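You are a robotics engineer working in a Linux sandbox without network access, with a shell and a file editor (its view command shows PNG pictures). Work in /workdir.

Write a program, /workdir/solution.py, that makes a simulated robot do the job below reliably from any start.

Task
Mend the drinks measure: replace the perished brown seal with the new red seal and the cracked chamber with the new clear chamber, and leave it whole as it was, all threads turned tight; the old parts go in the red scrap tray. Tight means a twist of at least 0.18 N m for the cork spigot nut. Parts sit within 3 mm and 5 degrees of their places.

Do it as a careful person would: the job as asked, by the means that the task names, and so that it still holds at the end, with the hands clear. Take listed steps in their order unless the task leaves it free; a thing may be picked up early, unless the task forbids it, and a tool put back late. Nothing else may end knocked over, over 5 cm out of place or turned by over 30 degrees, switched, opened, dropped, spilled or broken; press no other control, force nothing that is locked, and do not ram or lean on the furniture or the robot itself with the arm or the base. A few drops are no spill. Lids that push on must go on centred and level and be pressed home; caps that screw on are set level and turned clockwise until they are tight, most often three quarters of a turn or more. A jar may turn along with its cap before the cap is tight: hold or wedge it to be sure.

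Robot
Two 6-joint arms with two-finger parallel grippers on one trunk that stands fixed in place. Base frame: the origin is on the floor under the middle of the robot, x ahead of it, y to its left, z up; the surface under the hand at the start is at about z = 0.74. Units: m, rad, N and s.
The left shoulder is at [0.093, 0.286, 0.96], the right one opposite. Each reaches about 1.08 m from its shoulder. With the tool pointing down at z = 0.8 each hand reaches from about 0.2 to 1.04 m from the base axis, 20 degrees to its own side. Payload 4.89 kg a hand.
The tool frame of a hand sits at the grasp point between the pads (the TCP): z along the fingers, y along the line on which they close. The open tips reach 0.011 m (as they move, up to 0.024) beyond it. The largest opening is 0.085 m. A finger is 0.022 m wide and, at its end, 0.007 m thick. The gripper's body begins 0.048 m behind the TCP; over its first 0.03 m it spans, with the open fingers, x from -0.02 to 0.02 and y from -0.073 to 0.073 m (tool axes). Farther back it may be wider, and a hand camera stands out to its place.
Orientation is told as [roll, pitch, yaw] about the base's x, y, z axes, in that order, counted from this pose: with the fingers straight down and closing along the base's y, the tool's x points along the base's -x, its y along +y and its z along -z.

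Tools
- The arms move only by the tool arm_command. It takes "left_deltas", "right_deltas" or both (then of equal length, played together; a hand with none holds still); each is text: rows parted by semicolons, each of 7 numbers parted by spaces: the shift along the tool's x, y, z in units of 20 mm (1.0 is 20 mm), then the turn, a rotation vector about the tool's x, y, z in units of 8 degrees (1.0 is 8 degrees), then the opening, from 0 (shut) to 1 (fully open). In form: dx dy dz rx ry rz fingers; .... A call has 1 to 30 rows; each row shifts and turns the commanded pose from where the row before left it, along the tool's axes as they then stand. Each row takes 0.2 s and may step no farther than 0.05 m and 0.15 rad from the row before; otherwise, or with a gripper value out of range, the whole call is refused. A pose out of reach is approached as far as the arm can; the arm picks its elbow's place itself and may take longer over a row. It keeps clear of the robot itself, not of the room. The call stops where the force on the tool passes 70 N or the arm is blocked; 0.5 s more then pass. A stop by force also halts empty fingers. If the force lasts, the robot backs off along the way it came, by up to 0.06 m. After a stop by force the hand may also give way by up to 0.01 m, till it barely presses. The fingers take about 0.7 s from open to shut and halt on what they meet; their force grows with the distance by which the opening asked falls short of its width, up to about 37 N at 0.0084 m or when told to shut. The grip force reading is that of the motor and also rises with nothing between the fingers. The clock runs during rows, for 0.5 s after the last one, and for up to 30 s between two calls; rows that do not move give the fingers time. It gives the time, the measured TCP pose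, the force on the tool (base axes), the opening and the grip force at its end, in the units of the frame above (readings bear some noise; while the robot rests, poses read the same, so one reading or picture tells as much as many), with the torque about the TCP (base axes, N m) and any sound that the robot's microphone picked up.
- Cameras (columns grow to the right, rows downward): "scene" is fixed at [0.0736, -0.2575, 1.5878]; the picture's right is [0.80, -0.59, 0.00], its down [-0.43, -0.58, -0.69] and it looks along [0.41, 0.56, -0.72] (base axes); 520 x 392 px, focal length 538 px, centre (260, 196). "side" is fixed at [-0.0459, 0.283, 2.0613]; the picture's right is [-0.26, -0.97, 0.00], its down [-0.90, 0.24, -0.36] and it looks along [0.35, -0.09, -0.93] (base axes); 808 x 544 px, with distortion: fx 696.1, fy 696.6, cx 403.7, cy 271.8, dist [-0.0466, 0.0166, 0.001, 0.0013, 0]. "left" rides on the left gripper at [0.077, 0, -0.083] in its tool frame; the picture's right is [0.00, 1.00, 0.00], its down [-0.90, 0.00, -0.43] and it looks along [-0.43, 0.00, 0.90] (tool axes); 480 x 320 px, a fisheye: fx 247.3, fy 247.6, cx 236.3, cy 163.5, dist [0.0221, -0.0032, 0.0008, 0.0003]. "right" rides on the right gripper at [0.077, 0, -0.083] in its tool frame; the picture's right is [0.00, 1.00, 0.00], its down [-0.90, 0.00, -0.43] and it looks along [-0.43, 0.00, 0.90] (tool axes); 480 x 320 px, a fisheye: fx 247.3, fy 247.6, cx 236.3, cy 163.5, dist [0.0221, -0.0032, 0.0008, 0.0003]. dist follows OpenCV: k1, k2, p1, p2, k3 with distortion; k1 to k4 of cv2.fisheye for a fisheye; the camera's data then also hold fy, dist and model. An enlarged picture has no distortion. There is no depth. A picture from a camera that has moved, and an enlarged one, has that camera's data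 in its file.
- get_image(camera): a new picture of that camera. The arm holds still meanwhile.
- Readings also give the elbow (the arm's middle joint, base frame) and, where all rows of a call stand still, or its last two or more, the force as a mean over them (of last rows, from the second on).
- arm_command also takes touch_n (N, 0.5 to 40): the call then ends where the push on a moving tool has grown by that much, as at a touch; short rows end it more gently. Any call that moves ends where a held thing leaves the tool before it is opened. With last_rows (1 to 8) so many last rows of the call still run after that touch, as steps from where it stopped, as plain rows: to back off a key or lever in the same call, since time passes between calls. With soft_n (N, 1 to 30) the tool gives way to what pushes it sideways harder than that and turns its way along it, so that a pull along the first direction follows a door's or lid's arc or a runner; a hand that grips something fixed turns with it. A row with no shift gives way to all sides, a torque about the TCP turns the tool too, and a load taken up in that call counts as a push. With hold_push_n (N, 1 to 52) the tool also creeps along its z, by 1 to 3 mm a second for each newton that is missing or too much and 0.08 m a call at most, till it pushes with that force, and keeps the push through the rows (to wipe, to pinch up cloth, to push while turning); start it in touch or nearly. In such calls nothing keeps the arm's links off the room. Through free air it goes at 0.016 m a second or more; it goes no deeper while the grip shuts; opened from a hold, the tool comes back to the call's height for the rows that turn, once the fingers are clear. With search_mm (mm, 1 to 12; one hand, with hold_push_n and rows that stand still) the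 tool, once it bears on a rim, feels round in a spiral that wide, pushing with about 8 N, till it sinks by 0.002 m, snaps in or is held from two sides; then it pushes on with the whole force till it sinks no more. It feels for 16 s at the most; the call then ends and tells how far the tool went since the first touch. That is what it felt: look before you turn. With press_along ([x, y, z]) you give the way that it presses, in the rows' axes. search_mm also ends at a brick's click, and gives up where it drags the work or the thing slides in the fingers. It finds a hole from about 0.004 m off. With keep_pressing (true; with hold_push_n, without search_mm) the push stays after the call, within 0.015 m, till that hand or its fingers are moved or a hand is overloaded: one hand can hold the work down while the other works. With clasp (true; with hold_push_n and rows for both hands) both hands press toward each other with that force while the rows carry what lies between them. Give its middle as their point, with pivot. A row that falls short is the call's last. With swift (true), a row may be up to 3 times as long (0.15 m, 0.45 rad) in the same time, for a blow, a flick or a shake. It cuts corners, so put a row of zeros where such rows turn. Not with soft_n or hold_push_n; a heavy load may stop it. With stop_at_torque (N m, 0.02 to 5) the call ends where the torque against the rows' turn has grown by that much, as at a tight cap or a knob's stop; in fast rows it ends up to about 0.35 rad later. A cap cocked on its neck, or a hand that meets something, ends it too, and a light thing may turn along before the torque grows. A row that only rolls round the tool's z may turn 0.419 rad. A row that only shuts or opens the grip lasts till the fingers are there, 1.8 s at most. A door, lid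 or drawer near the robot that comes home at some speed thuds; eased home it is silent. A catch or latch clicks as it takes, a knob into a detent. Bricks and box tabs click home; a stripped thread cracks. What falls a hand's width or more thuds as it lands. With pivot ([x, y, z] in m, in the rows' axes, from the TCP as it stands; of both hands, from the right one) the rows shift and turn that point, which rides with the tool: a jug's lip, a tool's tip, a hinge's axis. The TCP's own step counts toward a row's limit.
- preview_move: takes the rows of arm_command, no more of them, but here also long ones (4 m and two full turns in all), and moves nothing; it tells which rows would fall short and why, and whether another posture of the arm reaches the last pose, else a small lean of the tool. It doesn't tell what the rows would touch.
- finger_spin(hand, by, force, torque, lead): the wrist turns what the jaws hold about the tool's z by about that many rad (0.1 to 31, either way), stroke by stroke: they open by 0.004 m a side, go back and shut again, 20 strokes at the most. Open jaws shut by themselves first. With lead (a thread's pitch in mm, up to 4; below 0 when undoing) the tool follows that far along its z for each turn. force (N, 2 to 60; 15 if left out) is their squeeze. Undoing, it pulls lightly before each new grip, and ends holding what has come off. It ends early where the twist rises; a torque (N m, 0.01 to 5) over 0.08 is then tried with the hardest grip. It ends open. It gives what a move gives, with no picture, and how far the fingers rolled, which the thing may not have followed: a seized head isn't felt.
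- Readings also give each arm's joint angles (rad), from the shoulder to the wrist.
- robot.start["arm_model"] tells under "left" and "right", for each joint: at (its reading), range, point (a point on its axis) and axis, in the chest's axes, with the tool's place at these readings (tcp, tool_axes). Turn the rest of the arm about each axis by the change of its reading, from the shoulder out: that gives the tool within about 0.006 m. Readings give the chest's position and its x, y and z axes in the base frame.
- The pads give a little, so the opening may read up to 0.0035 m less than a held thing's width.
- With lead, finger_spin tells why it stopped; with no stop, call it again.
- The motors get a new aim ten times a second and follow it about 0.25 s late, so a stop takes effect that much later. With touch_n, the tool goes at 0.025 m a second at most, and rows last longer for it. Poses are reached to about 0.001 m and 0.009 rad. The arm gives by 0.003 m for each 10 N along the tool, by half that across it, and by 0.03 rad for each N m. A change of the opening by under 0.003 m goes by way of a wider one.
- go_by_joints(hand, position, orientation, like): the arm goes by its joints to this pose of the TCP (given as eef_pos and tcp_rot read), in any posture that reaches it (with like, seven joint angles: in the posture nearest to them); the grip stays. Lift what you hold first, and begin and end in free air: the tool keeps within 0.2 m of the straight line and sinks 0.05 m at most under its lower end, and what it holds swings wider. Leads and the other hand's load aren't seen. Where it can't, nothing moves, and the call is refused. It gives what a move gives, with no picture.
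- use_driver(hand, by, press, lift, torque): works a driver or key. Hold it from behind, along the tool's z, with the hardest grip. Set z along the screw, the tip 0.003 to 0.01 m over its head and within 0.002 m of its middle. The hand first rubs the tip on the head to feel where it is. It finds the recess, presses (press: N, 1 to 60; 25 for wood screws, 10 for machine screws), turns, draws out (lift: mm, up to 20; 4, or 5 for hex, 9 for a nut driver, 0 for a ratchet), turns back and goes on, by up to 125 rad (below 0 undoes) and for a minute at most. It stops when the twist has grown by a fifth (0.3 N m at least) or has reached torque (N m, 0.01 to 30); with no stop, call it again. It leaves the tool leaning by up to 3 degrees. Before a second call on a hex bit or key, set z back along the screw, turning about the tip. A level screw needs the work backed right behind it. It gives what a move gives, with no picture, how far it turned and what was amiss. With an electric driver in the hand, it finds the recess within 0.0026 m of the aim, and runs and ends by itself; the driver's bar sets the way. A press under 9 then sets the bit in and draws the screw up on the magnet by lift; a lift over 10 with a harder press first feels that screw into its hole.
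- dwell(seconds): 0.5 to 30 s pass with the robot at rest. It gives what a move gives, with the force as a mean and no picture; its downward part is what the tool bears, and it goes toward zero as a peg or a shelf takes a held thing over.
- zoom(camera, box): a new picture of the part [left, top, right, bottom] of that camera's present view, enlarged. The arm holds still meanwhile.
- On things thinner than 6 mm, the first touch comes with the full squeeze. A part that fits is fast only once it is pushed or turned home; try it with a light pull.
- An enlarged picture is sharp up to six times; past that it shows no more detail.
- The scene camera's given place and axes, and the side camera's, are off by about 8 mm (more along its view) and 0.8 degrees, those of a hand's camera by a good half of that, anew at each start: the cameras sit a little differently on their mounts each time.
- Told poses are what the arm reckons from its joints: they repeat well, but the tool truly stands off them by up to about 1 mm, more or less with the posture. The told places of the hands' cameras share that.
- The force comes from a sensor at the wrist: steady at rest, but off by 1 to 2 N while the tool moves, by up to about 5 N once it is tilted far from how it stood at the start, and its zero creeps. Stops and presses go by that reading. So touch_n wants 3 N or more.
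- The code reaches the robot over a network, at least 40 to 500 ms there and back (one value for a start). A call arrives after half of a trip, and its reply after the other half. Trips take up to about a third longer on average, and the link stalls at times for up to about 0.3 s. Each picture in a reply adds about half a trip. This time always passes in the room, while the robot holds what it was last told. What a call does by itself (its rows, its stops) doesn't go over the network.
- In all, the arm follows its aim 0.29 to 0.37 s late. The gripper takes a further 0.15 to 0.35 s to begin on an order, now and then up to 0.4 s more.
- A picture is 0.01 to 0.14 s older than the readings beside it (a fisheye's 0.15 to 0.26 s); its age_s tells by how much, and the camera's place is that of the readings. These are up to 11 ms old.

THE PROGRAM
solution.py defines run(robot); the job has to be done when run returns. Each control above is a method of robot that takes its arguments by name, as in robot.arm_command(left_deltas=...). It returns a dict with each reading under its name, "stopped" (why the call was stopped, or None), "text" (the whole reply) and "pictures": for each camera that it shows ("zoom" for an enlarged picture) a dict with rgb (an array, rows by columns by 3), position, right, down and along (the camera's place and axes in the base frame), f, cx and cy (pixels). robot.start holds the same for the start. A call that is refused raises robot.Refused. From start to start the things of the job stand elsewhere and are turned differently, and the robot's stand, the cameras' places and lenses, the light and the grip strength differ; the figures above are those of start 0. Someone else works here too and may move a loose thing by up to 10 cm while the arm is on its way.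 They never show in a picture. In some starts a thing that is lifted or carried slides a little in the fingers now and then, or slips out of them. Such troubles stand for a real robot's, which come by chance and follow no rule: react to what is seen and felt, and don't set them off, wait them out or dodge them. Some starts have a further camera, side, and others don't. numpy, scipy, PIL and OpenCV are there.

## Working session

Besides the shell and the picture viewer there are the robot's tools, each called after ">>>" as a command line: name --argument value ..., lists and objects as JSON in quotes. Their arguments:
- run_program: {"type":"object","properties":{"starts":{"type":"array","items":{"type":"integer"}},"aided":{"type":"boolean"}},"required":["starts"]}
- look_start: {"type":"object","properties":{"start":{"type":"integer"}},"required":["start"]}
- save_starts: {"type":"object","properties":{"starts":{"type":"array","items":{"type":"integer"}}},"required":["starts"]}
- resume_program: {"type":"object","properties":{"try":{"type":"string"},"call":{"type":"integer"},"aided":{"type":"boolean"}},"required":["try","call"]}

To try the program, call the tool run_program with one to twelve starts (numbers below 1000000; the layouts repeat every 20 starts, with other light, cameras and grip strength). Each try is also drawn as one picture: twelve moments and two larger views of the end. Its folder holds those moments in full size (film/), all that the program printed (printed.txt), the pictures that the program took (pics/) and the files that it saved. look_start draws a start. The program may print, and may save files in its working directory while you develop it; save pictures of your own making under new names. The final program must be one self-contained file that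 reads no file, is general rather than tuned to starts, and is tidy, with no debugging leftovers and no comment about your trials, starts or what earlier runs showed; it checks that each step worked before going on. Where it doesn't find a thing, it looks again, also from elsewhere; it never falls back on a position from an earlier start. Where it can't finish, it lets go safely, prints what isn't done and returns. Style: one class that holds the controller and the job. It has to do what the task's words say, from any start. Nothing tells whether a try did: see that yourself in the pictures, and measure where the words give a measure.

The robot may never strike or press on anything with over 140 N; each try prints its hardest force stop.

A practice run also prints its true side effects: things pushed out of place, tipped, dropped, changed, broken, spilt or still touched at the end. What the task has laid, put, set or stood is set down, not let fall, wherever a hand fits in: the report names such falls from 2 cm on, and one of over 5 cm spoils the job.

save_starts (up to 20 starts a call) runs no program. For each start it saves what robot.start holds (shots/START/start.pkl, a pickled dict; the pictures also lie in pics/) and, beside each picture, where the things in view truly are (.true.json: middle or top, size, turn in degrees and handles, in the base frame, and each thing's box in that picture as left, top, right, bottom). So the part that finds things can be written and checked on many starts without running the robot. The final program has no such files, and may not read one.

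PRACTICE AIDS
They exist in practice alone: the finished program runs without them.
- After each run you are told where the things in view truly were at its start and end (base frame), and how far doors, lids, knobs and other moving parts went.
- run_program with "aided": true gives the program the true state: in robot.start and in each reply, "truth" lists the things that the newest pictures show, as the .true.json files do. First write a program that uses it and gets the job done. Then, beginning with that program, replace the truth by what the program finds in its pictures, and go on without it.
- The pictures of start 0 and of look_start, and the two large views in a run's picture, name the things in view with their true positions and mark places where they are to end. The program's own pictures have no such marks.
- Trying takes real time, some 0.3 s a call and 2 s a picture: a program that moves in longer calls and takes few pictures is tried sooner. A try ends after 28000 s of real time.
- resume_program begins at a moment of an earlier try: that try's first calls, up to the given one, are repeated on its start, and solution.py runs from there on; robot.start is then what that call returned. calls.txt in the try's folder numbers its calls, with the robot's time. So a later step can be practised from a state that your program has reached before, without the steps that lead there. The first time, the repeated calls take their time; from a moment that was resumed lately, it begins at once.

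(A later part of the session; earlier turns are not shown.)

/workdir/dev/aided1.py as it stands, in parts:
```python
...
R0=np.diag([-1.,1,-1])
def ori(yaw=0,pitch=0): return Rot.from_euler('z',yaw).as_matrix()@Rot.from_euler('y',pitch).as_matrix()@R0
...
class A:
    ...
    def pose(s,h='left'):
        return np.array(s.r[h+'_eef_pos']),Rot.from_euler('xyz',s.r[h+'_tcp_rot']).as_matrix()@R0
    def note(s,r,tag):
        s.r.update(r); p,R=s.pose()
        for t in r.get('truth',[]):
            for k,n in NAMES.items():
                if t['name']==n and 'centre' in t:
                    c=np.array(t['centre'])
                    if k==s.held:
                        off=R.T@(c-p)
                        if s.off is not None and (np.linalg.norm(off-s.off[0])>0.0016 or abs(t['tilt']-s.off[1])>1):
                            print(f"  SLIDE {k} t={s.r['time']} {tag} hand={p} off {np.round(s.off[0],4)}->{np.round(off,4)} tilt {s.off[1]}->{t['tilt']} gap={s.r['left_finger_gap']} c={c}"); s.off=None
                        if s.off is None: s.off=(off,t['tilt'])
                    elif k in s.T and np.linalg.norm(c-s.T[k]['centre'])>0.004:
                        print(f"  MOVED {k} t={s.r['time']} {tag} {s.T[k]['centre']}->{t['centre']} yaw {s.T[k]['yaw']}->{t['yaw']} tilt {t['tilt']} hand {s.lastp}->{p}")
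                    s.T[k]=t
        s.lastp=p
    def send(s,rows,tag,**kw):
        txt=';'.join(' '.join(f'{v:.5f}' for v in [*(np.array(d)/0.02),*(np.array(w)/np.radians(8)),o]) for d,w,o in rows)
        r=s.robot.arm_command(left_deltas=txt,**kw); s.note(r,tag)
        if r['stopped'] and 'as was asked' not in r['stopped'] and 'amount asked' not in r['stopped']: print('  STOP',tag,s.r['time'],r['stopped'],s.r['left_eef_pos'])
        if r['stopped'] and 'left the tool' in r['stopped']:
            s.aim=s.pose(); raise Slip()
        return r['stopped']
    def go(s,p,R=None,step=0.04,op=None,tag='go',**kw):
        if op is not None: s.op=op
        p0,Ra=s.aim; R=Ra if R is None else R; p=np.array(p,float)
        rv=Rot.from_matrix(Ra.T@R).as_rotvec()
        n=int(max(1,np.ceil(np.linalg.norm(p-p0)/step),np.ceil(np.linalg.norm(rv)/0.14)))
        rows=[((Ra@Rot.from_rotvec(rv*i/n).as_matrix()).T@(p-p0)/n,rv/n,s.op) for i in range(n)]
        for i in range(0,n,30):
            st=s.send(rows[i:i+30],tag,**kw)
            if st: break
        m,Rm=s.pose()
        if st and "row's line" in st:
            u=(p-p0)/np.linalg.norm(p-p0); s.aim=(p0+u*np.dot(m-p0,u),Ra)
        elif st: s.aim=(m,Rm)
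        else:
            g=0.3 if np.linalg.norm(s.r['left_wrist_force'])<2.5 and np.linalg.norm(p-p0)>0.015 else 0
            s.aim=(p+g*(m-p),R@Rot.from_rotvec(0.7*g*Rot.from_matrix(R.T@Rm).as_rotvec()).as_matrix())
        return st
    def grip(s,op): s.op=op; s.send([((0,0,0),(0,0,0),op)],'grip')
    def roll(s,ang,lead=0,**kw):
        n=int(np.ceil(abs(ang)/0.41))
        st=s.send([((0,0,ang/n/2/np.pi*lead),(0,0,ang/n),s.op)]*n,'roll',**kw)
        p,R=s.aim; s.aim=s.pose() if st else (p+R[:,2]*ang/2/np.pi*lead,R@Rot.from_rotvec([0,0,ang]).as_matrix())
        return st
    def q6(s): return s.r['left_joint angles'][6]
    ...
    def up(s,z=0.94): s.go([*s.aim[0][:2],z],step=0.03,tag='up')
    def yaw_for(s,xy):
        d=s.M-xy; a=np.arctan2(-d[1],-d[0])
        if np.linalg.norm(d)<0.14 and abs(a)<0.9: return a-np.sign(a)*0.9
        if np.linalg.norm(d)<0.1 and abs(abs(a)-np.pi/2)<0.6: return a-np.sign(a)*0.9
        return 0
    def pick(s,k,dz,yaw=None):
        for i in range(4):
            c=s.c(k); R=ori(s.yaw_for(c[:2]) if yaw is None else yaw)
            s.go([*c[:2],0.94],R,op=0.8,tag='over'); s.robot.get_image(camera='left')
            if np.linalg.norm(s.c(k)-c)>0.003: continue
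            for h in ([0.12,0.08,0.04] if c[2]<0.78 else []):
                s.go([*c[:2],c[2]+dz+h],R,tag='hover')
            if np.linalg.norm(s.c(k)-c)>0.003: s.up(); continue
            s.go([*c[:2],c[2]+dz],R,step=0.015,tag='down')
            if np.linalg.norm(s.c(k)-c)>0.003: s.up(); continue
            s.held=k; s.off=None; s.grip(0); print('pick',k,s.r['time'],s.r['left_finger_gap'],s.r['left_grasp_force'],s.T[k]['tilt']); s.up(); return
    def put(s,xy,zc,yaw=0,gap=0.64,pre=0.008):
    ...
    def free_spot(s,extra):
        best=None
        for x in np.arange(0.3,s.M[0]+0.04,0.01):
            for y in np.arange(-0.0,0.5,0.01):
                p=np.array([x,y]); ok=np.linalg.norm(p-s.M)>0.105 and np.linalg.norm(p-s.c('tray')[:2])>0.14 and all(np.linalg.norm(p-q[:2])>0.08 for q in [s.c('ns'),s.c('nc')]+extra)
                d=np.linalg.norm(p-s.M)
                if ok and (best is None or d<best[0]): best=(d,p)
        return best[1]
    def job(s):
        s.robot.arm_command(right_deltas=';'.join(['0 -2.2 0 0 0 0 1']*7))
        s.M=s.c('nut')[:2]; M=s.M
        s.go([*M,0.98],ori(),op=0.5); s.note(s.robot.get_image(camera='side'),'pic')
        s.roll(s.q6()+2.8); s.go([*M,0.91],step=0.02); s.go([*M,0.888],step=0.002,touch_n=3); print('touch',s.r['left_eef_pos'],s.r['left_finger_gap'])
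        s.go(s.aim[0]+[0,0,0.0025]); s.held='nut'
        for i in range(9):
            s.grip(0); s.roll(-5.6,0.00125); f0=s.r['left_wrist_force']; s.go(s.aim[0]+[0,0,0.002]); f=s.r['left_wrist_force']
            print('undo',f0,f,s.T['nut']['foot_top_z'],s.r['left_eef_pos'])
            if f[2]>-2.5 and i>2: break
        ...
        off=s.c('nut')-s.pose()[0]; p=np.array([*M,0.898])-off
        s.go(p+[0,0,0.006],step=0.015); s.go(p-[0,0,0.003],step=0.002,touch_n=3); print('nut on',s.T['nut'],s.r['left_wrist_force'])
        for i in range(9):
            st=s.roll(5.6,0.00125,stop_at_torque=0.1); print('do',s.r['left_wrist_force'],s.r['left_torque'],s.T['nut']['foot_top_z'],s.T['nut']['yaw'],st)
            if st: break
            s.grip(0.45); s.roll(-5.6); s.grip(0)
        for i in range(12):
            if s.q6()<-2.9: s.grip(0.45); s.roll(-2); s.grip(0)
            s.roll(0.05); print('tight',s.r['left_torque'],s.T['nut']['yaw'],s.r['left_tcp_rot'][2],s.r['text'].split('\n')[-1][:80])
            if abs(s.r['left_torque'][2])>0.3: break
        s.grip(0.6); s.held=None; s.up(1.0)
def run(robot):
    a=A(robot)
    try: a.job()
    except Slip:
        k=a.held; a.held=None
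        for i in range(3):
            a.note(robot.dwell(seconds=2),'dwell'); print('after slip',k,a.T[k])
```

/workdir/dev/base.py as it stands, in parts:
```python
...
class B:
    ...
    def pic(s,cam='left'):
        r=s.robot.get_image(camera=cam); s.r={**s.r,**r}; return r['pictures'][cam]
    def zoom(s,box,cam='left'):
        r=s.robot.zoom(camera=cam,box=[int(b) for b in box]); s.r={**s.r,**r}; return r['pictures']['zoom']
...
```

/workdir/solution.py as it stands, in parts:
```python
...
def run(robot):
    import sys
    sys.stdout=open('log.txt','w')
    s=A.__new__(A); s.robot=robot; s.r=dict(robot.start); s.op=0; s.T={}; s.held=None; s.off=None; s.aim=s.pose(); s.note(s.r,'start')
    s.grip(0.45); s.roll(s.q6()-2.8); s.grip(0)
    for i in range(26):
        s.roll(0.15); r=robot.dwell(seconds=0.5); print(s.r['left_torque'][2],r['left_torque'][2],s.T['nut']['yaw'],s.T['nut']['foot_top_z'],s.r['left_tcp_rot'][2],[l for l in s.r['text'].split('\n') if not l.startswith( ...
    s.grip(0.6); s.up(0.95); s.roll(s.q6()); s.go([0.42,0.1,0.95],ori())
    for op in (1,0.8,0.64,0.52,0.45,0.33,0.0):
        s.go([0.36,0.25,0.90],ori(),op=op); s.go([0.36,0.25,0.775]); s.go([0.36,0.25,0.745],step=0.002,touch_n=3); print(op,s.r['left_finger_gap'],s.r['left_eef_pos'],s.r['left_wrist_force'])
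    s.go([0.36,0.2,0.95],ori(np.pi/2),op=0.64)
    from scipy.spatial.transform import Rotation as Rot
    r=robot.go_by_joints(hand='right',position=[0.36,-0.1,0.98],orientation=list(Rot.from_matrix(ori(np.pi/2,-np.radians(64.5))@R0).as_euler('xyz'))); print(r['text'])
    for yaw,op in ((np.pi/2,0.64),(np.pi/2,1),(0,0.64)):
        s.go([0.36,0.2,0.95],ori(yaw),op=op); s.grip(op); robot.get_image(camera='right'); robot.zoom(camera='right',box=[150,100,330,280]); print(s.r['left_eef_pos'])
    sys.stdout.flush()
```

View /workdir/dev/t.jpg

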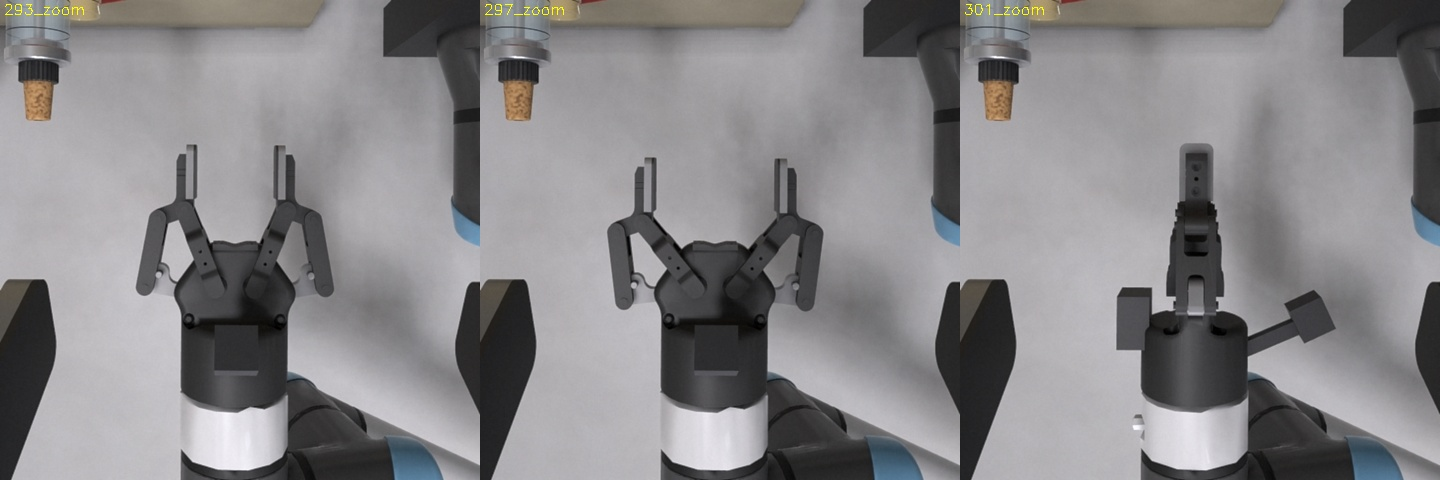

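```bash
cd /workdir; cat > dev/e6.py <<'E'
class A2(A):
    def shot(s,tag,P=None,half=60):
        if P is None: r=s.robot.get_image(camera='left'); c=r['pictures']['left']
        else:
            c0=s.robot.start['pictures']['left']; p0=np.array(s.robot.start['left_eef_pos']); Ra=Rot.from_euler('xyz',s.robot.start['left_tcp_rot']).as_matrix()@R0
            p,R=s.pose(); Q=Ra@R.T@(np.array(P)-p)+p0
            v=np.array([c0['right'],c0['down'],c0['along']])@(Q-c0['position']); rr=np.hypot(*v[:2]); th=np.arctan2(rr,v[2])
            u=np.array([c0['cx'],c0['cy']])+c0['f']*th*(1+c0['dist'][0]*th**2)*v[:2]/rr; h=c0['f']*half/np.linalg.norm(v)
            r=s.robot.zoom(camera='left',box=[int(max(0,u[0]-h)),int(max(0,u[1]-h)),int(min(480,u[0]+h)),int(min(320,u[1]+h))]); c=r['pictures']['zoom']
        s.note(r,'pic'); s.hist.append(dict(tag=tag,pic=c,pose=s.pose(),gap=s.r['left_finger_gap'],T=dict(s.T)))
    def pick(s,k,dz,yaw=None):
        for i in range(4):
            c=s.c(k); R=ori(s.yaw_for(c[:2]) if yaw is None else yaw)
            s.go([*c[:2],0.94],R,op=0.8,tag='over'); s.shot('over_'+k,c,0.05)
            if np.linalg.norm(s.c(k)-c)>0.003: continue
            if c[2]<0.78: s.go([*c[:2],c[2]+dz+0.06],R,tag='hover'); s.shot('hover_'+k,c,0.045)
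            if np.linalg.norm(s.c(k)-c)>0.003: s.up(); continue
            s.go([*c[:2],c[2]+dz],R,step=0.015,tag='down')
            if np.linalg.norm(s.c(k)-c)>0.003: s.up(); continue
            s.held=k; s.off=None; s.grip(0); print('pick',k,s.r['time'],s.r['left_finger_gap'],s.r['left_grasp_force'],s.T[k]['tilt']); s.up(); return
    def put(s,xy,zc,yaw=0,gap=0.64,pre=0.008):
        R=ori(yaw); s.go([*xy,0.94],R,tag='carry'); k=s.held
        s.shot('held_'+k,s.c(k),0.042)
        if k in('oc','os'): s.shot('tray_'+k)
        off=s.c(s.held)-s.pose()[0]; p=np.array([*xy,zc])-off
        s.go(p+[0,0,pre],R,step=0.03,tag='lower'); s.go(p-[0,0,0.004],R,step=0.003,touch_n=4,tag='touch')
        print('put',k,s.r['time'],np.round(s.c(k)-[*xy,zc],4),s.T[k]['tilt'],s.r['left_wrist_force']); s.grip(gap); s.held=None; s.up()
        s.shot('after_'+k,s.c(k),0.05)
    def job(s):
        s.robot.arm_command(right_deltas=';'.join(['0 -2.2 0 0 0 0 1']*7))
        s.M=s.c('nut')[:2]; M=s.M
        for d,yaw,raw in (((-0.08,0,1.06),0,1),((0.02,0.05,1.04),-0.9,1),((0,0,0.96),-1.7,0),((0,0,0.96),0,0),((0,0,0.96),1.7,0),((0.02,-0.05,1.04),0.9,1)):
            s.go(np.array([*M,0])+d,ori(yaw)); s.shot('cal',[*M,0.83],0.085)
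            if raw: s.shot('survey')
        s.go([*M,0.98],ori(),op=0.5); s.note(s.robot.get_image(camera='side'),'pic')
        s.roll(s.q6()+2.8); s.go([*M,0.91],step=0.02); s.go([*M,0.888],step=0.002,touch_n=3); print('touch',s.r['left_eef_pos'],s.r['left_finger_gap'])
        s.go(s.aim[0]+[0,0,0.0025])
        for i in range(9):
            s.grip(0); s.roll(-5.6,0.00125); s.go(s.aim[0]+[0,0,0.002]); f=s.r['left_wrist_force']
            if f[2]>-2.5 and i>2: break
            s.go(s.aim[0]-[0,0,0.002]); s.grip(0.45); s.roll(5.6)
        s.held='nut'; s.up(); s.roll(s.q6())
        p1=s.free_spot([]); s.put(p1,0.7605,s.yaw_for(p1),0.5)
        s.pick('top',0.021,0); p2=s.free_spot([p1]); s.put(p2,0.7475,s.yaw_for(p2))
        for k,dz,zc,sg in (('oc',0.017,0.768,1),('os',0.018,0.751,-1)):
            s.pick(k,dz,0)
            for i in range(2):
                a=np.radians(s.T['tray']['yaw']+90); a=(a+np.pi/2)%np.pi-np.pi/2
                xy=s.c('tray')[:2]+sg*0.03*np.array([np.cos(a),np.sin(a)])
                s.go([*xy,0.94],ori(a),tag='carry')
            s.put(xy,zc,a,0.62)
        s.pick('ns',0.0175); s.put(M,0.813,pre=0.08)
        s.pick('nc',0.017); s.put(M,0.838,pre=0.012)
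        s.pick('top',0.021); s.put(M,0.8635,pre=0.028)
        s.pick('nut',0.004); s.go([*M,0.94],ori(),tag='carry'); s.shot('held_nut',s.c('nut'),0.042); s.roll(s.q6()-2.8)
        off=s.c('nut')-s.pose()[0]; p=np.array([*M,0.898])-off
        s.go(p+[0,0,0.006],step=0.015); s.go(p-[0,0,0.003],step=0.002,touch_n=3); s.roll(5.6,0.00125)
        s.grip(0.6); s.held=None; s.up(1.0)
def run(robot):
    import sys
    sys.stdout=open('log.txt','w')
    a=A2(robot)
    try: a.job()
    except Slip:
        k=a.held; a.held=None
        for i in range(2):
            a.note(robot.dwell(seconds=2),'dwell'); print('after slip',k,a.T[k])
        a.go([a.M[0]-0.08,a.M[1],1.06],ori(),op=1); a.shot('lost_'+k); a.shot('lostz_'+k,a.c(k),0.06)
    pickle.dump(a.hist,open('hist.pkl','wb')); sys.stdout.flush()
E
cat dev/aided1.py dev/e6.py > solution.py
```

```text
(no output)
```

>>> run_program --starts '[7,8,9,10,11,12,13,14,15,16,17,18]' --aided true

```text
start 7: the program ran to its end; ended at 275 s after 163 calls; force stops 0; side effects: none; picture: runs/010_start7/film.png
truly, at the start (base frame, m): new red seal middle [0.519, 0.075, 0.747], turned -148.0 degrees; new clear chamber middle [0.371, 0.293, 0.764], turned -65.0 degrees; chrome chamber top middle [0.502, 0.26, 0.863], turned -90.0 degrees; cork spigot nut middle [0.502, 0.26, 0.891], turned -90.0 degrees; perished brown seal middle [0.502, 0.26, 0.813], turned -90.0 degrees; cracked chamber middle [0.502, 0.26, 0.838], turned -90.0 degrees; red scrap tray top [0.523, 0.45, 0.744], turned -83.0 degrees; black thumb nut middle [0.452, 0.0, 0.747], turned -90.0 degrees; blue trolley deck middle [0.557, -0.08, 0.752], turned -93.0 degrees; black thumb nut middle [0.452, -0.052, 0.747], turned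 -90.0 degrees; yellow cup peg middle [0.352, -0.013, 0.774], turned -90.0 degrees; red scrap tray middle [0.523, 0.45, 0.752], turned -83.0 degrees; yellow cup peg middle [0.352, -0.045, 0.774], turned -90.0 degrees; measure leaflet middle [0.791, 0.229, 0.873], turned -102.0 degrees; black thumb nut middle [0.452, -0.104, 0.747], turned -90.0 degrees; yellow cup peg middle [0.352, -0.077, 0.774], turned -90.0 degrees
truly, at the end (base frame, m): new red seal middle [0.502, 0.26, 0.813], turned -148.0 degrees; new clear chamber middle [0.502, 0.26, 0.838], turned -65.0 degrees; chrome chamber top middle [0.502, 0.26, 0.864], turned -90.0 degrees; cork spigot nut middle [0.502, 0.26, 0.897], turned 57.0 degrees; perished brown seal middle [0.493, 0.446, 0.751], turned -83.0 degrees; cracked chamber middle [0.553, 0.454, 0.768], turned -83.0 degrees; red scrap tray top [0.523, 0.45, 0.744], turned -83.0 degrees; red scrap tray middle [0.523, 0.45, 0.752], turned -83.0 degrees; measure leaflet middle [0.791, 0.229, 0.873], turned -102.0 degrees; trolley leaflet middle [0.766, -0.295, 0.873], turned -90.0 degrees; black axle plate middle [0.472, -0.295, 0.768], turned -90.0 degrees; black thumb nut middle [0.452, 0.0, 0.747], turned -90.0 degrees; black thumb nut middle [0.452, -0.156, 0.747], turned -90.0 degrees; blue trolley deck middle [0.557, -0.08, 0.752], turned -93.0 degrees; yellow cup peg middle [0.352, -0.013, 0.774], turned -90.0 degrees; black thumb nut middle [0.452, -0.104, 0.747], turned -90.0 degrees

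start 8: the program ran to its end; ended at 241 s after 163 calls; force stops 0; side effects: none; picture: runs/010_start8/film.png
truly, at the start (base frame, m): new red seal middle [0.611, 0.113, 0.747], turned 69.0 degrees; new clear chamber middle [0.468, 0.164, 0.764], turned -34.0 degrees; chrome chamber top middle [0.552, 0.26, 0.863], turned -90.0 degrees; cork spigot nut middle [0.552, 0.26, 0.891], turned -90.0 degrees; perished brown seal middle [0.552, 0.26, 0.813], turned -90.0 degrees; cracked chamber middle [0.552, 0.26, 0.838], turned -90.0 degrees; red scrap tray top [0.478, 0.431, 0.744], turned -96.0 degrees; red scrap tray middle [0.478, 0.431, 0.752], turned -96.0 degrees; yellow cup peg middle [0.402, -0.013, 0.774], turned -90.0 degrees; yellow cup peg middle [0.402, -0.045, 0.774], turned -90.0 degrees; yellow cup peg middle [0.402, -0.077, 0.774], turned -90.0 degrees; black thumb nut middle [0.502, 0.0, 0.747], turned -90.0 degrees; black thumb nut middle [0.502, -0.052, 0.747], turned -90.0 degrees; small wooden peg block middle [0.402, -0.045, 0.747], turned -90.0 degrees; black thumb nut middle [0.502, -0.104, 0.747], turned -90.0 degrees; blue trolley deck middle [0.607, -0.08, 0.752], turned -93.0 degrees
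truly, at the end (base frame, m): new red seal middle [0.552, 0.26, 0.813], turned 70.0 degrees; new clear chamber middle [0.552, 0.26, 0.838], turned -34.0 degrees; chrome chamber top middle [0.552, 0.26, 0.864], turned -90.0 degrees; cork spigot nut middle [0.552, 0.26, 0.897], turned 74.0 degrees; perished brown seal middle [0.448, 0.434, 0.751], turned -96.0 degrees; cracked chamber middle [0.509, 0.428, 0.768], turned -96.0 degrees; red scrap tray top [0.478, 0.431, 0.744], turned -96.0 degrees; red scrap tray middle [0.478, 0.431, 0.752], turned -96.0 degrees; measure leaflet middle [0.818, 0.385, 0.873], turned -92.0 degrees; black thumb nut middle [0.502, 0.0, 0.747], turned -90.0 degrees; yellow cup peg middle [0.402, -0.013, 0.774], turned -90.0 degrees; black axle plate middle [0.522, -0.295, 0.768], turned -90.0 degrees; black thumb nut middle [0.502, -0.052, 0.747], turned -90.0 degrees; yellow cup peg middle [0.402, -0.045, 0.774], turned -90.0 degrees; cork cup pad middle [0.402, -0.17, 0.748], turned -90.0 degrees; black thumb nut middle [0.502, -0.156, 0.747], turned -90.0 degrees

start 9: the program ran to its end; ended at 243 s after 163 calls; force stops 0; side effects: none; picture: runs/010_start9/film.png
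truly, at the start (base frame, m): new red seal middle [0.47, -0.033, 0.747], turned 170.0 degrees; new clear chamber middle [0.559, 0.034, 0.764], turned 147.0 degrees; chrome chamber top middle [0.502, 0.16, 0.863], turned -90.0 degrees; cork spigot nut middle [0.502, 0.16, 0.891], turned -90.0 degrees; perished brown seal middle [0.502, 0.16, 0.813], turned -90.0 degrees; cracked chamber middle [0.502, 0.16, 0.838], turned -90.0 degrees; red scrap tray top [0.505, 0.322, 0.744], turned -65.0 degrees; red scrap tray middle [0.505, 0.322, 0.752], turned -65.0 degrees; yellow cup peg middle [0.352, -0.113, 0.774], turned -90.0 degrees; black thumb nut middle [0.452, -0.1, 0.747], turned -90.0 degrees; yellow cup peg middle [0.352, -0.145, 0.774], turned -90.0 degrees; black thumb nut middle [0.452, -0.152, 0.747], turned -90.0 degrees; yellow cup peg middle [0.352, -0.177, 0.774], turned -90.0 degrees; small wooden peg block middle [0.352, -0.145, 0.747], turned -90.0 degrees; blue trolley deck middle [0.557, -0.18, 0.752], turned -93.0 degrees; black thumb nut middle [0.452, -0.204, 0.747], turned -90.0 degrees
truly, at the end (base frame, m): new red seal middle [0.502, 0.16, 0.813], turned 170.0 degrees; new clear chamber middle [0.502, 0.16, 0.838], turned 147.0 degrees; chrome chamber top middle [0.502, 0.16, 0.864], turned -90.0 degrees; cork spigot nut middle [0.502, 0.16, 0.897], turned 63.0 degrees; perished brown seal middle [0.478, 0.31, 0.751], turned -65.0 degrees; cracked chamber middle [0.533, 0.334, 0.768], turned -65.0 degrees; red scrap tray top [0.505, 0.322, 0.744], turned -65.0 degrees; red scrap tray middle [0.505, 0.322, 0.752], turned -65.0 degrees; measure leaflet middle [0.783, 0.125, 0.873], turned -102.0 degrees; black thumb nut middle [0.452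, -0.1, 0.747], turned -90.0 degrees; black axle plate middle [0.472, -0.395, 0.768], turned -90.0 degrees; black thumb nut middle [0.452, -0.256, 0.747], turned -90.0 degrees; yellow cup peg middle [0.352, -0.113, 0.774], turned -90.0 degrees; black thumb nut middle [0.452, -0.204, 0.747], turned -90.0 degrees; cork cup pad middle [0.352, -0.27, 0.748], turned -90.0 degrees; yellow cup peg middle [0.352, -0.177, 0.774], turned -90.0 degrees

start 10: the program ran to its end; ended at 244 s after 163 calls; force stops 0; side effects: none; picture: runs/010_start10/film.png
truly, at the start (base frame, m): new red seal middle [0.512, -0.041, 0.747], turned -95.0 degrees; new clear chamber middle [0.43, -0.019, 0.764], turned -45.0 degrees; chrome chamber top middle [0.502, 0.16, 0.863], turned -90.0 degrees; cork spigot nut middle [0.502, 0.16, 0.891], turned -90.0 degrees; perished brown seal middle [0.502, 0.16, 0.813], turned -90.0 degrees; cracked chamber middle [0.502, 0.16, 0.838], turned -90.0 degrees; red scrap tray top [0.496, 0.36, 0.744], turned -79.0 degrees; blue trolley deck middle [0.557, -0.18, 0.752], turned -93.0 degrees; black thumb nut middle [0.452, -0.1, 0.747], turned -90.0 degrees; black thumb nut middle [0.452, -0.152, 0.747], turned -90.0 degrees; black thumb nut middle [0.452, -0.204, 0.747], turned -90.0 degrees; yellow cup peg middle [0.352, -0.113, 0.774], turned -90.0 degrees; yellow cup peg middle [0.352, -0.145, 0.774], turned -90.0 degrees; yellow cup peg middle [0.352, -0.177, 0.774], turned -90.0 degrees; black thumb nut middle [0.452, -0.256, 0.747], turned -90.0 degrees; red scrap tray middle [0.496, 0.36, 0.752], turned -79.0 degrees
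truly, at the end (base frame, m): new red seal middle [0.502, 0.16, 0.813], turned -95.0 degrees; new clear chamber middle [0.502, 0.16, 0.838], turned -45.0 degrees; chrome chamber top middle [0.502, 0.16, 0.864], turned -90.0 degrees; cork spigot nut middle [0.502, 0.16, 0.897], turned 62.0 degrees; perished brown seal middle [0.467, 0.354, 0.751], turned -79.0 degrees; cracked chamber middle [0.526, 0.365, 0.768], turned -79.0 degrees; red scrap tray top [0.496, 0.36, 0.744], turned -79.0 degrees; measure leaflet middle [0.777, 0.121, 0.873], turned -83.0 degrees; red scrap tray middle [0.496, 0.36, 0.752], turned -79.0 degrees; black thumb nut middle [0.452, -0.1, 0.747], turned -90.0 degrees; trolley leaflet middle [0.766, -0.395, 0.873], turned -90.0 degrees; yellow cup peg middle [0.352, -0.113, 0.774], turned -90.0 degrees; black axle plate middle [0.472, -0.395, 0.768], turned -90.0 degrees; black thumb nut middle [0.452, -0.152, 0.747], turned -90.0 degrees; yellow cup peg middle [0.352, -0.145, 0.774], turned -90.0 degrees; small wooden peg block middle [0.352, -0.145, 0.747], turned -90.0 degrees

start 11: the program ran to its end; ended at 252 s after 163 calls; force stops 0; side effects: none; picture: runs/010_start11/film.png
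truly, at the start (base frame, m): new red seal middle [0.624, 0.289, 0.747], turned 151.0 degrees; new clear chamber middle [0.387, 0.176, 0.764], turned -5.0 degrees; chrome chamber top middle [0.552, 0.21, 0.863], turned -90.0 degrees; cork spigot nut middle [0.552, 0.21, 0.891], turned -90.0 degrees; perished brown seal middle [0.552, 0.21, 0.813], turned -90.0 degrees; cracked chamber middle [0.552, 0.21, 0.838], turned -90.0 degrees; red scrap tray top [0.482, 0.413, 0.744], turned -77.0 degrees; yellow cup peg middle [0.402, -0.063, 0.774], turned -90.0 degrees; yellow cup peg middle [0.402, -0.095, 0.774], turned -90.0 degrees; yellow cup peg middle [0.402, -0.127, 0.774], turned -90.0 degrees; black thumb nut middle [0.502, -0.05, 0.747], turned -90.0 degrees; black thumb nut middle [0.502, -0.102, 0.747], turned -90.0 degrees; small wooden peg block middle [0.402, -0.095, 0.747], turned -90.0 degrees
truly, at the end (base frame, m): new red seal middle [0.552, 0.21, 0.813], turned 144.0 degrees; new clear chamber middle [0.552, 0.21, 0.838], turned -6.0 degrees; chrome chamber top middle [0.552, 0.21, 0.864], turned -89.0 degrees; cork spigot nut middle [0.552, 0.21, 0.897], turned 70.0 degrees; perished brown seal middle [0.453, 0.406, 0.751], turned -77.0 degrees; cracked chamber middle [0.511, 0.42, 0.768], turned -77.0 degrees; red scrap tray top [0.482, 0.413, 0.744], turned -77.0 degrees; red scrap tray middle [0.482, 0.413, 0.752], turned -77.0 degrees; measure leaflet middle [0.827, 0.329, 0.873], turned -101.0 degrees; black thumb nut middle [0.502, -0.05, 0.747], turned -90.0 degrees; yellow cup peg middle [0.402, -0.063, 0.774], turned -90.0 degrees; black thumb nut middle [0.502, -0.102, 0.747], turned -90.0 degrees; yellow cup peg middle [0.402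, -0.095, 0.774], turned -90.0 degrees; small wooden peg block middle [0.402, -0.095, 0.747], turned -90.0 degrees; black axle plate middle [0.522, -0.345, 0.768], turned -90.0 degrees; blue trolley deck middle [0.607, -0.13, 0.752], turned -93.0 degrees

start 12: the program ran to its end; ended at 271 s after 146 calls; force stops 0; side effects: none; picture: runs/010_start12/film.png
truly, at the start (base frame, m): new red seal middle [0.289, 0.082, 0.747], turned -139.0 degrees; new clear chamber middle [0.381, 0.059, 0.764], turned 147.0 degrees; chrome chamber top middle [0.452, 0.16, 0.863], turned -90.0 degrees; cork spigot nut middle [0.452, 0.16, 0.891], turned -90.0 degrees; perished brown seal middle [0.452, 0.16, 0.813], turned -90.0 degrees; cracked chamber middle [0.452, 0.16, 0.838], turned -90.0 degrees; red scrap tray top [0.442, 0.353, 0.744], turned -74.0 degrees; black thumb nut middle [0.402, -0.1, 0.747], turned -90.0 degrees; yellow cup peg middle [0.302, -0.113, 0.774], turned -90.0 degrees; black thumb nut middle [0.402, -0.152, 0.747], turned -90.0 degrees; yellow cup peg middle [0.302, -0.145, 0.774], turned -90.0 degrees; blue trolley deck middle [0.507, -0.18, 0.752], turned -93.0 degrees; yellow cup peg middle [0.302, -0.177, 0.774], turned -90.0 degrees; measure leaflet middle [0.67, 0.221, 0.873], turned -86.0 degrees; black thumb nut middle [0.402, -0.204, 0.747], turned -90.0 degrees
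truly, at the end (base frame, m): new red seal middle [0.452, 0.16, 0.813], turned -139.0 degrees; new clear chamber middle [0.452, 0.16, 0.838], turned 147.0 degrees; chrome chamber top middle [0.491, 0.066, 0.747], turned -89.0 degrees; cork spigot nut middle [0.35, 0.19, 0.76], turned -122.0 degrees; perished brown seal middle [0.414, 0.345, 0.751], turned -74.0 degrees; cracked chamber middle [0.471, 0.361, 0.768], turned -74.0 degrees; red scrap tray top [0.442, 0.353, 0.744], turned -74.0 degrees; red scrap tray middle [0.442, 0.353, 0.752], turned -74.0 degrees; measure leaflet middle [0.67, 0.221, 0.873], turned -86.0 degrees; yellow cup peg middle [0.302, -0.113, 0.774], turned -90.0 degrees; black thumb nut middle [0.402, -0.1, 0.747], turned -90.0 degrees; trolley leaflet middle [0.716, -0.395, 0.873], turned -90.0 degrees; black axle plate middle [0.422, -0.395, 0.768], turned -90.0 degrees; black thumb nut middle [0.402, -0.256, 0.747], turned -90.0 degrees; yellow cup peg middle [0.302, -0.145, 0.774], turned -90.0 degrees; black thumb nut middle [0.402, -0.204, 0.747], turned -90.0 degrees

start 13: the program ran to its end; ended at 246 s after 163 calls; force stops 0; side effects: none; picture: runs/010_start13/film.png
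truly, at the start (base frame, m): new red seal middle [0.387, 0.188, 0.747], turned 25.0 degrees; new clear chamber middle [0.403, -0.017, 0.764], turned -3.0 degrees; chrome chamber top middle [0.452, 0.16, 0.863], turned -90.0 degrees; cork spigot nut middle [0.452, 0.16, 0.891], turned -90.0 degrees; perished brown seal middle [0.452, 0.16, 0.813], turned -90.0 degrees; cracked chamber middle [0.452, 0.16, 0.838], turned -90.0 degrees; red scrap tray top [0.357, 0.339, 0.744], turned -78.0 degrees; black thumb nut middle [0.402, -0.1, 0.747], turned -90.0 degrees; yellow cup peg middle [0.302, -0.113, 0.774], turned -90.0 degrees; yellow cup peg middle [0.302, -0.145, 0.774], turned -90.0 degrees; black thumb nut middle [0.402, -0.152, 0.747], turned -90.0 degrees
truly, at the end (base frame, m): new red seal middle [0.452, 0.16, 0.813], turned 24.0 degrees; new clear chamber middle [0.453, 0.16, 0.838], turned -3.0 degrees; chrome chamber top middle [0.452, 0.16, 0.864], turned -90.0 degrees; cork spigot nut middle [0.452, 0.16, 0.897], turned 60.0 degrees; perished brown seal middle [0.327, 0.333, 0.751], turned -78.0 degrees; cracked chamber middle [0.387, 0.345, 0.768], turned -78.0 degrees; red scrap tray top [0.357, 0.339, 0.744], turned -78.0 degrees; measure leaflet middle [0.722, 0.218, 0.873], turned -79.0 degrees; red scrap tray middle [0.357, 0.339, 0.752], turned -78.0 degrees; black thumb nut middle [0.402, -0.1, 0.747], turned -90.0 degrees; yellow cup peg middle [0.302, -0.113, 0.774], turned -90.0 degrees; black thumb nut middle [0.402, -0.152, 0.747], turned -90.0 degrees; yellow cup peg middle [0.302, -0.145, 0.774], turned -90.0 degrees; black thumb nut middle [0.402, -0.256, 0.747], turned -90.0 degrees; trolley leaflet middle [0.716, -0.395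, 0.873], turned -90.0 degrees; black axle plate middle [0.422, -0.395, 0.768], turned -90.0 degrees

start 14: the program ran to its end; ended at 107 s after 68 calls; force stops 3, the hardest at 70 N; side effects: none; picture: runs/010_start14/film.png
truly, at the start (base frame, m): new red seal middle [0.362, 0.044, 0.747], turned 109.0 degrees; new clear chamber middle [0.535, 0.038, 0.764], turned -24.0 degrees; chrome chamber top middle [0.452, 0.16, 0.863], turned -90.0 degrees; cork spigot nut middle [0.452, 0.16, 0.891], turned -90.0 degrees; perished brown seal middle [0.452, 0.16, 0.813], turned -90.0 degrees; cracked chamber middle [0.452, 0.16, 0.838], turned -90.0 degrees; red scrap tray top [0.51, 0.319, 0.744], turned -77.0 degrees; black thumb nut middle [0.402, -0.1, 0.747], turned -90.0 degrees; red scrap tray middle [0.51, 0.319, 0.752], turned -77.0 degrees; yellow cup peg middle [0.302, -0.113, 0.774], turned -90.0 degrees; black thumb nut middle [0.402, -0.152, 0.747], turned -90.0 degrees; measure leaflet middle [0.723, 0.073, 0.873], turned -90.0 degrees; blue trolley deck middle [0.507, -0.18, 0.752], turned -93.0 degrees; yellow cup peg middle [0.302, -0.145, 0.774], turned -90.0 degrees; yellow cup peg middle [0.302, -0.177, 0.774], turned -90.0 degrees; black thumb nut middle [0.402, -0.204, 0.747], turned -90.0 degrees
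truly, at the end (base frame, m): new red seal middle [0.362, 0.044, 0.747], turned 109.0 degrees; new clear chamber middle [0.535, 0.038, 0.764], turned -24.0 degrees; chrome chamber top middle [0.452, 0.16, 0.864], turned -93.0 degrees; cork spigot nut middle [0.452, 0.16, 0.897], turned -7.0 degrees; perished brown seal middle [0.452, 0.16, 0.813], turned -90.0 degrees; cracked chamber middle [0.452, 0.16, 0.838], turned -90.0 degrees; red scrap tray top [0.51, 0.319, 0.744], turned -77.0 degrees; black axle plate middle [0.422, -0.395, 0.768], turned -90.0 degrees; trolley leaflet middle [0.716, -0.395, 0.873], turned -90.0 degrees; black thumb nut middle [0.402, -0.256, 0.747], turned -90.0 degrees; red scrap tray middle [0.51, 0.319, 0.752], turned -77.0 degrees; black thumb nut middle [0.402, -0.204, 0.747], turned -90.0 degrees; blue trolley deck middle [0.507, -0.18, 0.752], turned -93.0 degrees; yellow cup peg middle [0.302, -0.113, 0.774], turned -90.0 degrees; cork cup pad middle [0.302, -0.27, 0.748], turned -90.0 degrees; yellow cup peg middle [0.302, -0.177, 0.774], turned -90.0 degrees

start 15: the program ran to its end; ended at 289 s after 163 calls; force stops 0; side effects: none; picture: runs/010_start15/film.png
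truly, at the start (base frame, m): new red seal middle [0.383, 0.018, 0.747], turned 84.0 degrees; new clear chamber middle [0.578, 0.085, 0.764], turned -10.0 degrees; chrome chamber top middle [0.502, 0.16, 0.863], turned -90.0 degrees; cork spigot nut middle [0.502, 0.16, 0.891], turned -90.0 degrees; perished brown seal middle [0.502, 0.16, 0.813], turned -90.0 degrees; cracked chamber middle [0.502, 0.16, 0.838], turned -90.0 degrees; red scrap tray top [0.432, 0.349, 0.744], turned -107.0 degrees; yellow cup peg middle [0.352, -0.113, 0.774], turned -90.0 degrees; yellow cup peg middle [0.352, -0.145, 0.774], turned -90.0 degrees; black thumb nut middle [0.452, -0.1, 0.747], turned -90.0 degrees; yellow cup peg middle [0.352, -0.177, 0.774], turned -90.0 degrees; black thumb nut middle [0.452, -0.152, 0.747], turned -90.0 degrees; red scrap tray middle [0.432, 0.349, 0.752], turned -107.0 degrees; blue trolley deck middle [0.557, -0.18, 0.752], turned -93.0 degrees; black thumb nut middle [0.452, -0.204, 0.747], turned -90.0 degrees; small wooden peg block middle [0.352, -0.145, 0.747], turned -90.0 degrees
truly, at the end (base frame, m): new red seal middle [0.502, 0.16, 0.813], turned 78.0 degrees; new clear chamber middle [0.502, 0.16, 0.838], turned -17.0 degrees; chrome chamber top middle [0.502, 0.16, 0.864], turned -89.0 degrees; cork spigot nut middle [0.502, 0.16, 0.897], turned 62.0 degrees; perished brown seal middle [0.404, 0.358, 0.751], turned -107.0 degrees; cracked chamber middle [0.461, 0.34, 0.768], turned -107.0 degrees; red scrap tray top [0.432, 0.349, 0.744], turned -107.0 degrees; red scrap tray middle [0.432, 0.349, 0.752], turned -107.0 degrees; measure leaflet middle [0.772, 0.286, 0.873], turned -76.0 degrees; black axle plate middle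 [0.472, -0.395, 0.768], turned -90.0 degrees; black thumb nut middle [0.452, -0.1, 0.747], turned -90.0 degrees; black thumb nut middle [0.452, -0.256, 0.747], turned -90.0 degrees; yellow cup peg middle [0.352, -0.113, 0.774], turned -90.0 degrees; cork cup pad middle [0.352, -0.27, 0.748], turned -90.0 degrees; black thumb nut middle [0.452, -0.204, 0.747], turned -90.0 degrees; yellow cup peg middle [0.352, -0.177, 0.774], turned -90.0 degrees

start 16: the program ran to its end; ended at 288 s after 163 calls; force stops 0; side effects: none; picture: runs/010_start16/film.png
truly, at the start (base frame, m): new red seal middle [0.394, -0.001, 0.747], turned 123.0 degrees; new clear chamber middle [0.522, 0.032, 0.764], turned -87.0 degrees; chrome chamber top middle [0.502, 0.16, 0.863], turned -90.0 degrees; cork spigot nut middle [0.502, 0.16, 0.891], turned -90.0 degrees; perished brown seal middle [0.502, 0.16, 0.813], turned -90.0 degrees; cracked chamber middle [0.502, 0.16, 0.838], turned -90.0 degrees; red scrap tray top [0.383, 0.156, 0.744], turned 170.0 degrees; yellow cup peg middle [0.352, -0.113, 0.774], turned -90.0 degrees; yellow cup peg middle [0.352, -0.145, 0.774], turned -90.0 degrees; black thumb nut middle [0.452, -0.1, 0.747], turned -90.0 degrees; yellow cup peg middle [0.352, -0.177, 0.774], turned -90.0 degrees; black thumb nut middle [0.452, -0.152, 0.747], turned -90.0 degrees; blue trolley deck middle [0.557, -0.18, 0.752], turned -93.0 degrees; black thumb nut middle [0.452, -0.204, 0.747], turned -90.0 degrees; small wooden peg block middle [0.352, -0.145, 0.747], turned -90.0 degrees; black thumb nut middle [0.452, -0.256, 0.747], turned -90.0 degrees
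truly, at the end (base frame, m): new red seal middle [0.502, 0.16, 0.813], turned 123.0 degrees; new clear chamber middle [0.502, 0.16, 0.838], turned -87.0 degrees; chrome chamber top middle [0.502, 0.16, 0.864], turned -87.0 degrees; cork spigot nut middle [0.502, 0.16, 0.897], turned 65.0 degrees; perished brown seal middle [0.377, 0.126, 0.751], turned -2.0 degrees; cracked chamber middle [0.389, 0.185, 0.768], turned -8.0 degrees; red scrap tray top [0.383, 0.156, 0.744], turned 170.0 degrees; red scrap tray middle [0.383, 0.156, 0.752], turned 170.0 degrees; measure leaflet middle [0.793, 0.218, 0.873], turned -100.0 degrees; black thumb nut middle [0.452, -0.1, 0.747], turned -90.0 degrees; yellow cup peg middle [0.352, -0.113, 0.774], turned -90.0 degrees; black axle plate middle [0.472, -0.395, 0.768], turned -90.0 degrees; black thumb nut middle [0.452, -0.256, 0.747], turned -90.0 degrees; black thumb nut middle [0.452, -0.152, 0.747], turned -90.0 degrees; yellow cup peg middle [0.352, -0.145, 0.774], turned -90.0 degrees; cork cup pad middle [0.352, -0.27, 0.748], turned -90.0 degrees

start 17: the program ran to its end; ended at 226 s after 163 calls; force stops 0; side effects: none; picture: runs/010_start17/film.png
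truly, at the start (base frame, m): new red seal middle [0.365, 0.184, 0.747], turned 139.0 degrees; new clear chamber middle [0.539, 0.303, 0.764], turned 110.0 degrees; chrome chamber top middle [0.452, 0.21, 0.863], turned -90.0 degrees; cork spigot nut middle [0.452, 0.21, 0.891], turned -90.0 degrees; perished brown seal middle [0.452, 0.21, 0.813], turned -90.0 degrees; cracked chamber middle [0.452, 0.21, 0.838], turned -90.0 degrees; red scrap tray top [0.356, 0.339, 0.744], turned -67.0 degrees; yellow cup peg middle [0.302, -0.063, 0.774], turned -90.0 degrees; yellow cup peg middle [0.302, -0.095, 0.774], turned -90.0 degrees
truly, at the end (base frame, m): new red seal middle [0.452, 0.21, 0.813], turned 139.0 degrees; new clear chamber middle [0.452, 0.21, 0.838], turned 115.0 degrees; chrome chamber top middle [0.452, 0.21, 0.864], turned -90.0 degrees; cork spigot nut middle [0.452, 0.21, 0.897], turned 68.0 degrees; perished brown seal middle [0.328, 0.327, 0.751], turned -67.0 degrees; cracked chamber middle [0.384, 0.351, 0.768], turned -67.0 degrees; red scrap tray top [0.356, 0.339, 0.744], turned -67.0 degrees; red scrap tray middle [0.356, 0.339, 0.752], turned -67.0 degrees; measure leaflet middle [0.754, 0.221, 0.873], turned -90.0 degrees; black thumb nut middle [0.402, -0.05, 0.747], turned -90.0 degrees; yellow cup peg middle [0.302, -0.063, 0.774], turned -90.0 degrees; black thumb nut middle [0.402, -0.102, 0.747], turned -90.0 degrees; yellow cup peg middle [0.302, -0.095, 0.774], turned -90.0 degrees; small wooden peg block middle [0.302, -0.095, 0.747], turned -90.0 degrees; yellow cup peg middle [0.302, -0.127, 0.774], turned -90.0 degrees; blue trolley deck middle [0.507, -0.13, 0.752], turned -93.0 degrees

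start 18: the program ran to its end; ended at 243 s after 163 calls; force stops 0; side effects: none; picture: runs/010_start18/film.png
truly, at the start (base frame, m): new red seal middle [0.354, -0.005, 0.747], turned -65.0 degrees; new clear chamber middle [0.6, 0.195, 0.764], turned -110.0 degrees; chrome chamber top middle [0.502, 0.16, 0.863], turned -90.0 degrees; cork spigot nut middle [0.502, 0.16, 0.891], turned -90.0 degrees; perished brown seal middle [0.502, 0.16, 0.813], turned -90.0 degrees; cracked chamber middle [0.502, 0.16, 0.838], turned -90.0 degrees; red scrap tray top [0.541, 0.33, 0.744], turned -127.0 degrees; yellow cup peg middle [0.352, -0.113, 0.774], turned -90.0 degrees; black thumb nut middle [0.452, -0.1, 0.747], turned -90.0 degrees; yellow cup peg middle [0.352, -0.145, 0.774], turned -90.0 degrees; yellow cup peg middle [0.352, -0.177, 0.774], turned -90.0 degrees; black thumb nut middle [0.452, -0.152, 0.747], turned -90.0 degrees; red scrap tray middle [0.541, 0.33, 0.752], turned -127.0 degrees; small wooden peg block middle [0.352, -0.145, 0.747], turned -90.0 degrees; blue trolley deck middle [0.557, -0.18, 0.752], turned -93.0 degrees; black thumb nut middle [0.452, -0.204, 0.747], turned -90.0 degrees
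truly, at the end (base frame, m): new red seal middle [0.502, 0.16, 0.813], turned -65.0 degrees; new clear chamber middle [0.502, 0.16, 0.838], turned -78.0 degrees; chrome chamber top middle [0.502, 0.16, 0.864], turned -97.0 degrees; cork spigot nut middle [0.502, 0.16, 0.897], turned 63.0 degrees; perished brown seal middle [0.517, 0.347, 0.751], turned -127.0 degrees; cracked chamber middle [0.566, 0.312, 0.768], turned -127.0 degrees; red scrap tray top [0.541, 0.33, 0.744], turned -127.0 degrees; red scrap tray middle [0.541, 0.33, 0.752], turned -127.0 degrees; measure leaflet middle [0.796, 0.259, 0.873], turned -100.0 degrees; black thumb nut middle [0.452, -0.1, 0.747], turned -90.0 degrees; yellow cup peg middle [0.352, -0.113, 0.774], turned -90.0 degrees; black thumb nut middle [0.452, -0.152, 0.747], turned -90.0 degrees; yellow cup peg middle [0.352, -0.145, 0.774], turned -90.0 degrees; black axle plate middle [0.472, -0.395, 0.768], turned -90.0 degrees; black thumb nut middle [0.452, -0.256, 0.747], turned -90.0 degrees; yellow cup peg middle [0.352, -0.177, 0.774], turned -90.0 degrees
```

```bash
cd /workdir; for d in $(ls -dv runs/010_*); do echo == $d; grep -a "SLIDE\|MOVED\|STOP\|after slip" $d/log.txt | grep -av "SLIDE.* grip " | cut -c1-200; done
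```

```text
== runs/010_start7
== runs/010_start8
== runs/010_start9
== runs/010_start10
== runs/010_start11
  SLIDE nc t=203.3 pic hand=[0.5532 0.2108 0.9393] off [-0.0004 -0.0001  0.0174]->[ 0.0012 -0.0008  0.0173] tilt 0->0 gap=0.0437 c=[0.552 0.21  0.922]
== runs/010_start12
  SLIDE top t=261.3 up hand=[0.4898 0.0597 0.9246] off [-0.0006  0.      0.0202]->[-0.0012  0.0068  0.1776] tilt 0->0 gap=0.0 c=[0.491 0.066 0.747]
  STOP up 261.3 stopped in row 6 (left hand): the held thing left the tool; the commanded pose is now the measured one [0.4898, 0.0597, 0.9246]
after slip top {'name': 'chrome chamber top', 'centre': [0.491, 0.066, 0.747], 'size': [0.046, 0.046, 0.015], 'yaw': -89.0, 'tilt': 0, 'foot_top_z': [0.74, 0.755]}
after slip top {'name': 'chrome chamber top', 'centre': [0.491, 0.066, 0.747], 'size': [0.046, 0.046, 0.015], 'yaw': -89.0, 'tilt': 0, 'foot_top_z': [0.74, 0.755]}
== runs/010_start13
== runs/010_start14
  STOP up 85.2 stopped in row 2 (left hand): the force on the tool passed its limit at 70 N (the readings are from after the stop); the commanded pose is now the measured one [0.4514, 0.1606, 0.9051]
  SLIDE nut t=88.4 carry hand=[0.4429 0.1619 0.9086] off [0.0008 0.0001 0.0081]->[-0.0091  0.0002  0.0127] tilt 0->0 gap=0.0272 c=[0.452 0.16  0.896]
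  STOP carry 88.4 stopped in row 3 (left hand): the force on the tool passed its limit at 70 N (the readings are from after the stop); the commanded pose is now the measured one [0.4429, 0.1619, 0.908
  SLIDE nut t=89.7 lower hand=[0.4271 0.1592 0.895 ] off [-0.0091  0.0002  0.0127]->[-0.0243  0.0056 -0.0012] tilt 0->0 gap=0.0 c=[0.452 0.16  0.897]
  STOP lower 89.7 stopped in row 3 (left hand): the force on the tool passed its limit at 70 N (the readings are from after the stop); the commanded pose is now the measured one [0.4271, 0.1592, 0.895
  SLIDE top t=100.1 up hand=[0.4528 0.16   0.928 ] off [0.0009 0.0007 0.021 ]->[0.0014 0.0001 0.064 ] tilt 0->0 gap=0.0183 c=[0.452 0.16  0.864]
  STOP up 100.1 stopped in row 2 (left hand): the held thing left the tool; the commanded pose is now the measured one [0.4528, 0.16, 0.928]
after slip top {'name': 'chrome chamber top', 'centre': [0.452, 0.16, 0.864], 'size': [0.046, 0.046, 0.015], 'yaw': -93.0, 'tilt': 0, 'foot_top_z': [0.856, 0.871]}
after slip top {'name': 'chrome chamber top', 'centre': [0.452, 0.16, 0.864], 'size': [0.046, 0.046, 0.015], 'yaw': -93.0, 'tilt': 0, 'foot_top_z': [0.856, 0.871]}
== runs/010_start15
  SLIDE nut t=117.2 roll hand=[0.5021 0.1601 0.9419] off [-0.0002  0.0003  0.0059]->[ 0.002  -0.0007  0.0059] tilt 0->0 gap=0.0279 c=[0.5   0.16  0.936]
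== runs/010_start16
== runs/010_start17
== runs/010_start18
  SLIDE nc t=196.7 pic hand=[0.502  0.1606 0.9389] off [0.0012 0.0008 0.0168]->[ 0.001  -0.0005  0.0159] tilt 0->0 gap=0.0432 c=[0.501 0.16  0.923]
  SLIDE nut t=232.9 roll hand=[0.5019 0.1599 0.9407] off [0.0008 0.0008 0.0032]->[ 0.0008 -0.0007  0.0037] tilt 0->0 gap=0.028 c=[0.503 0.16  0.937]
```

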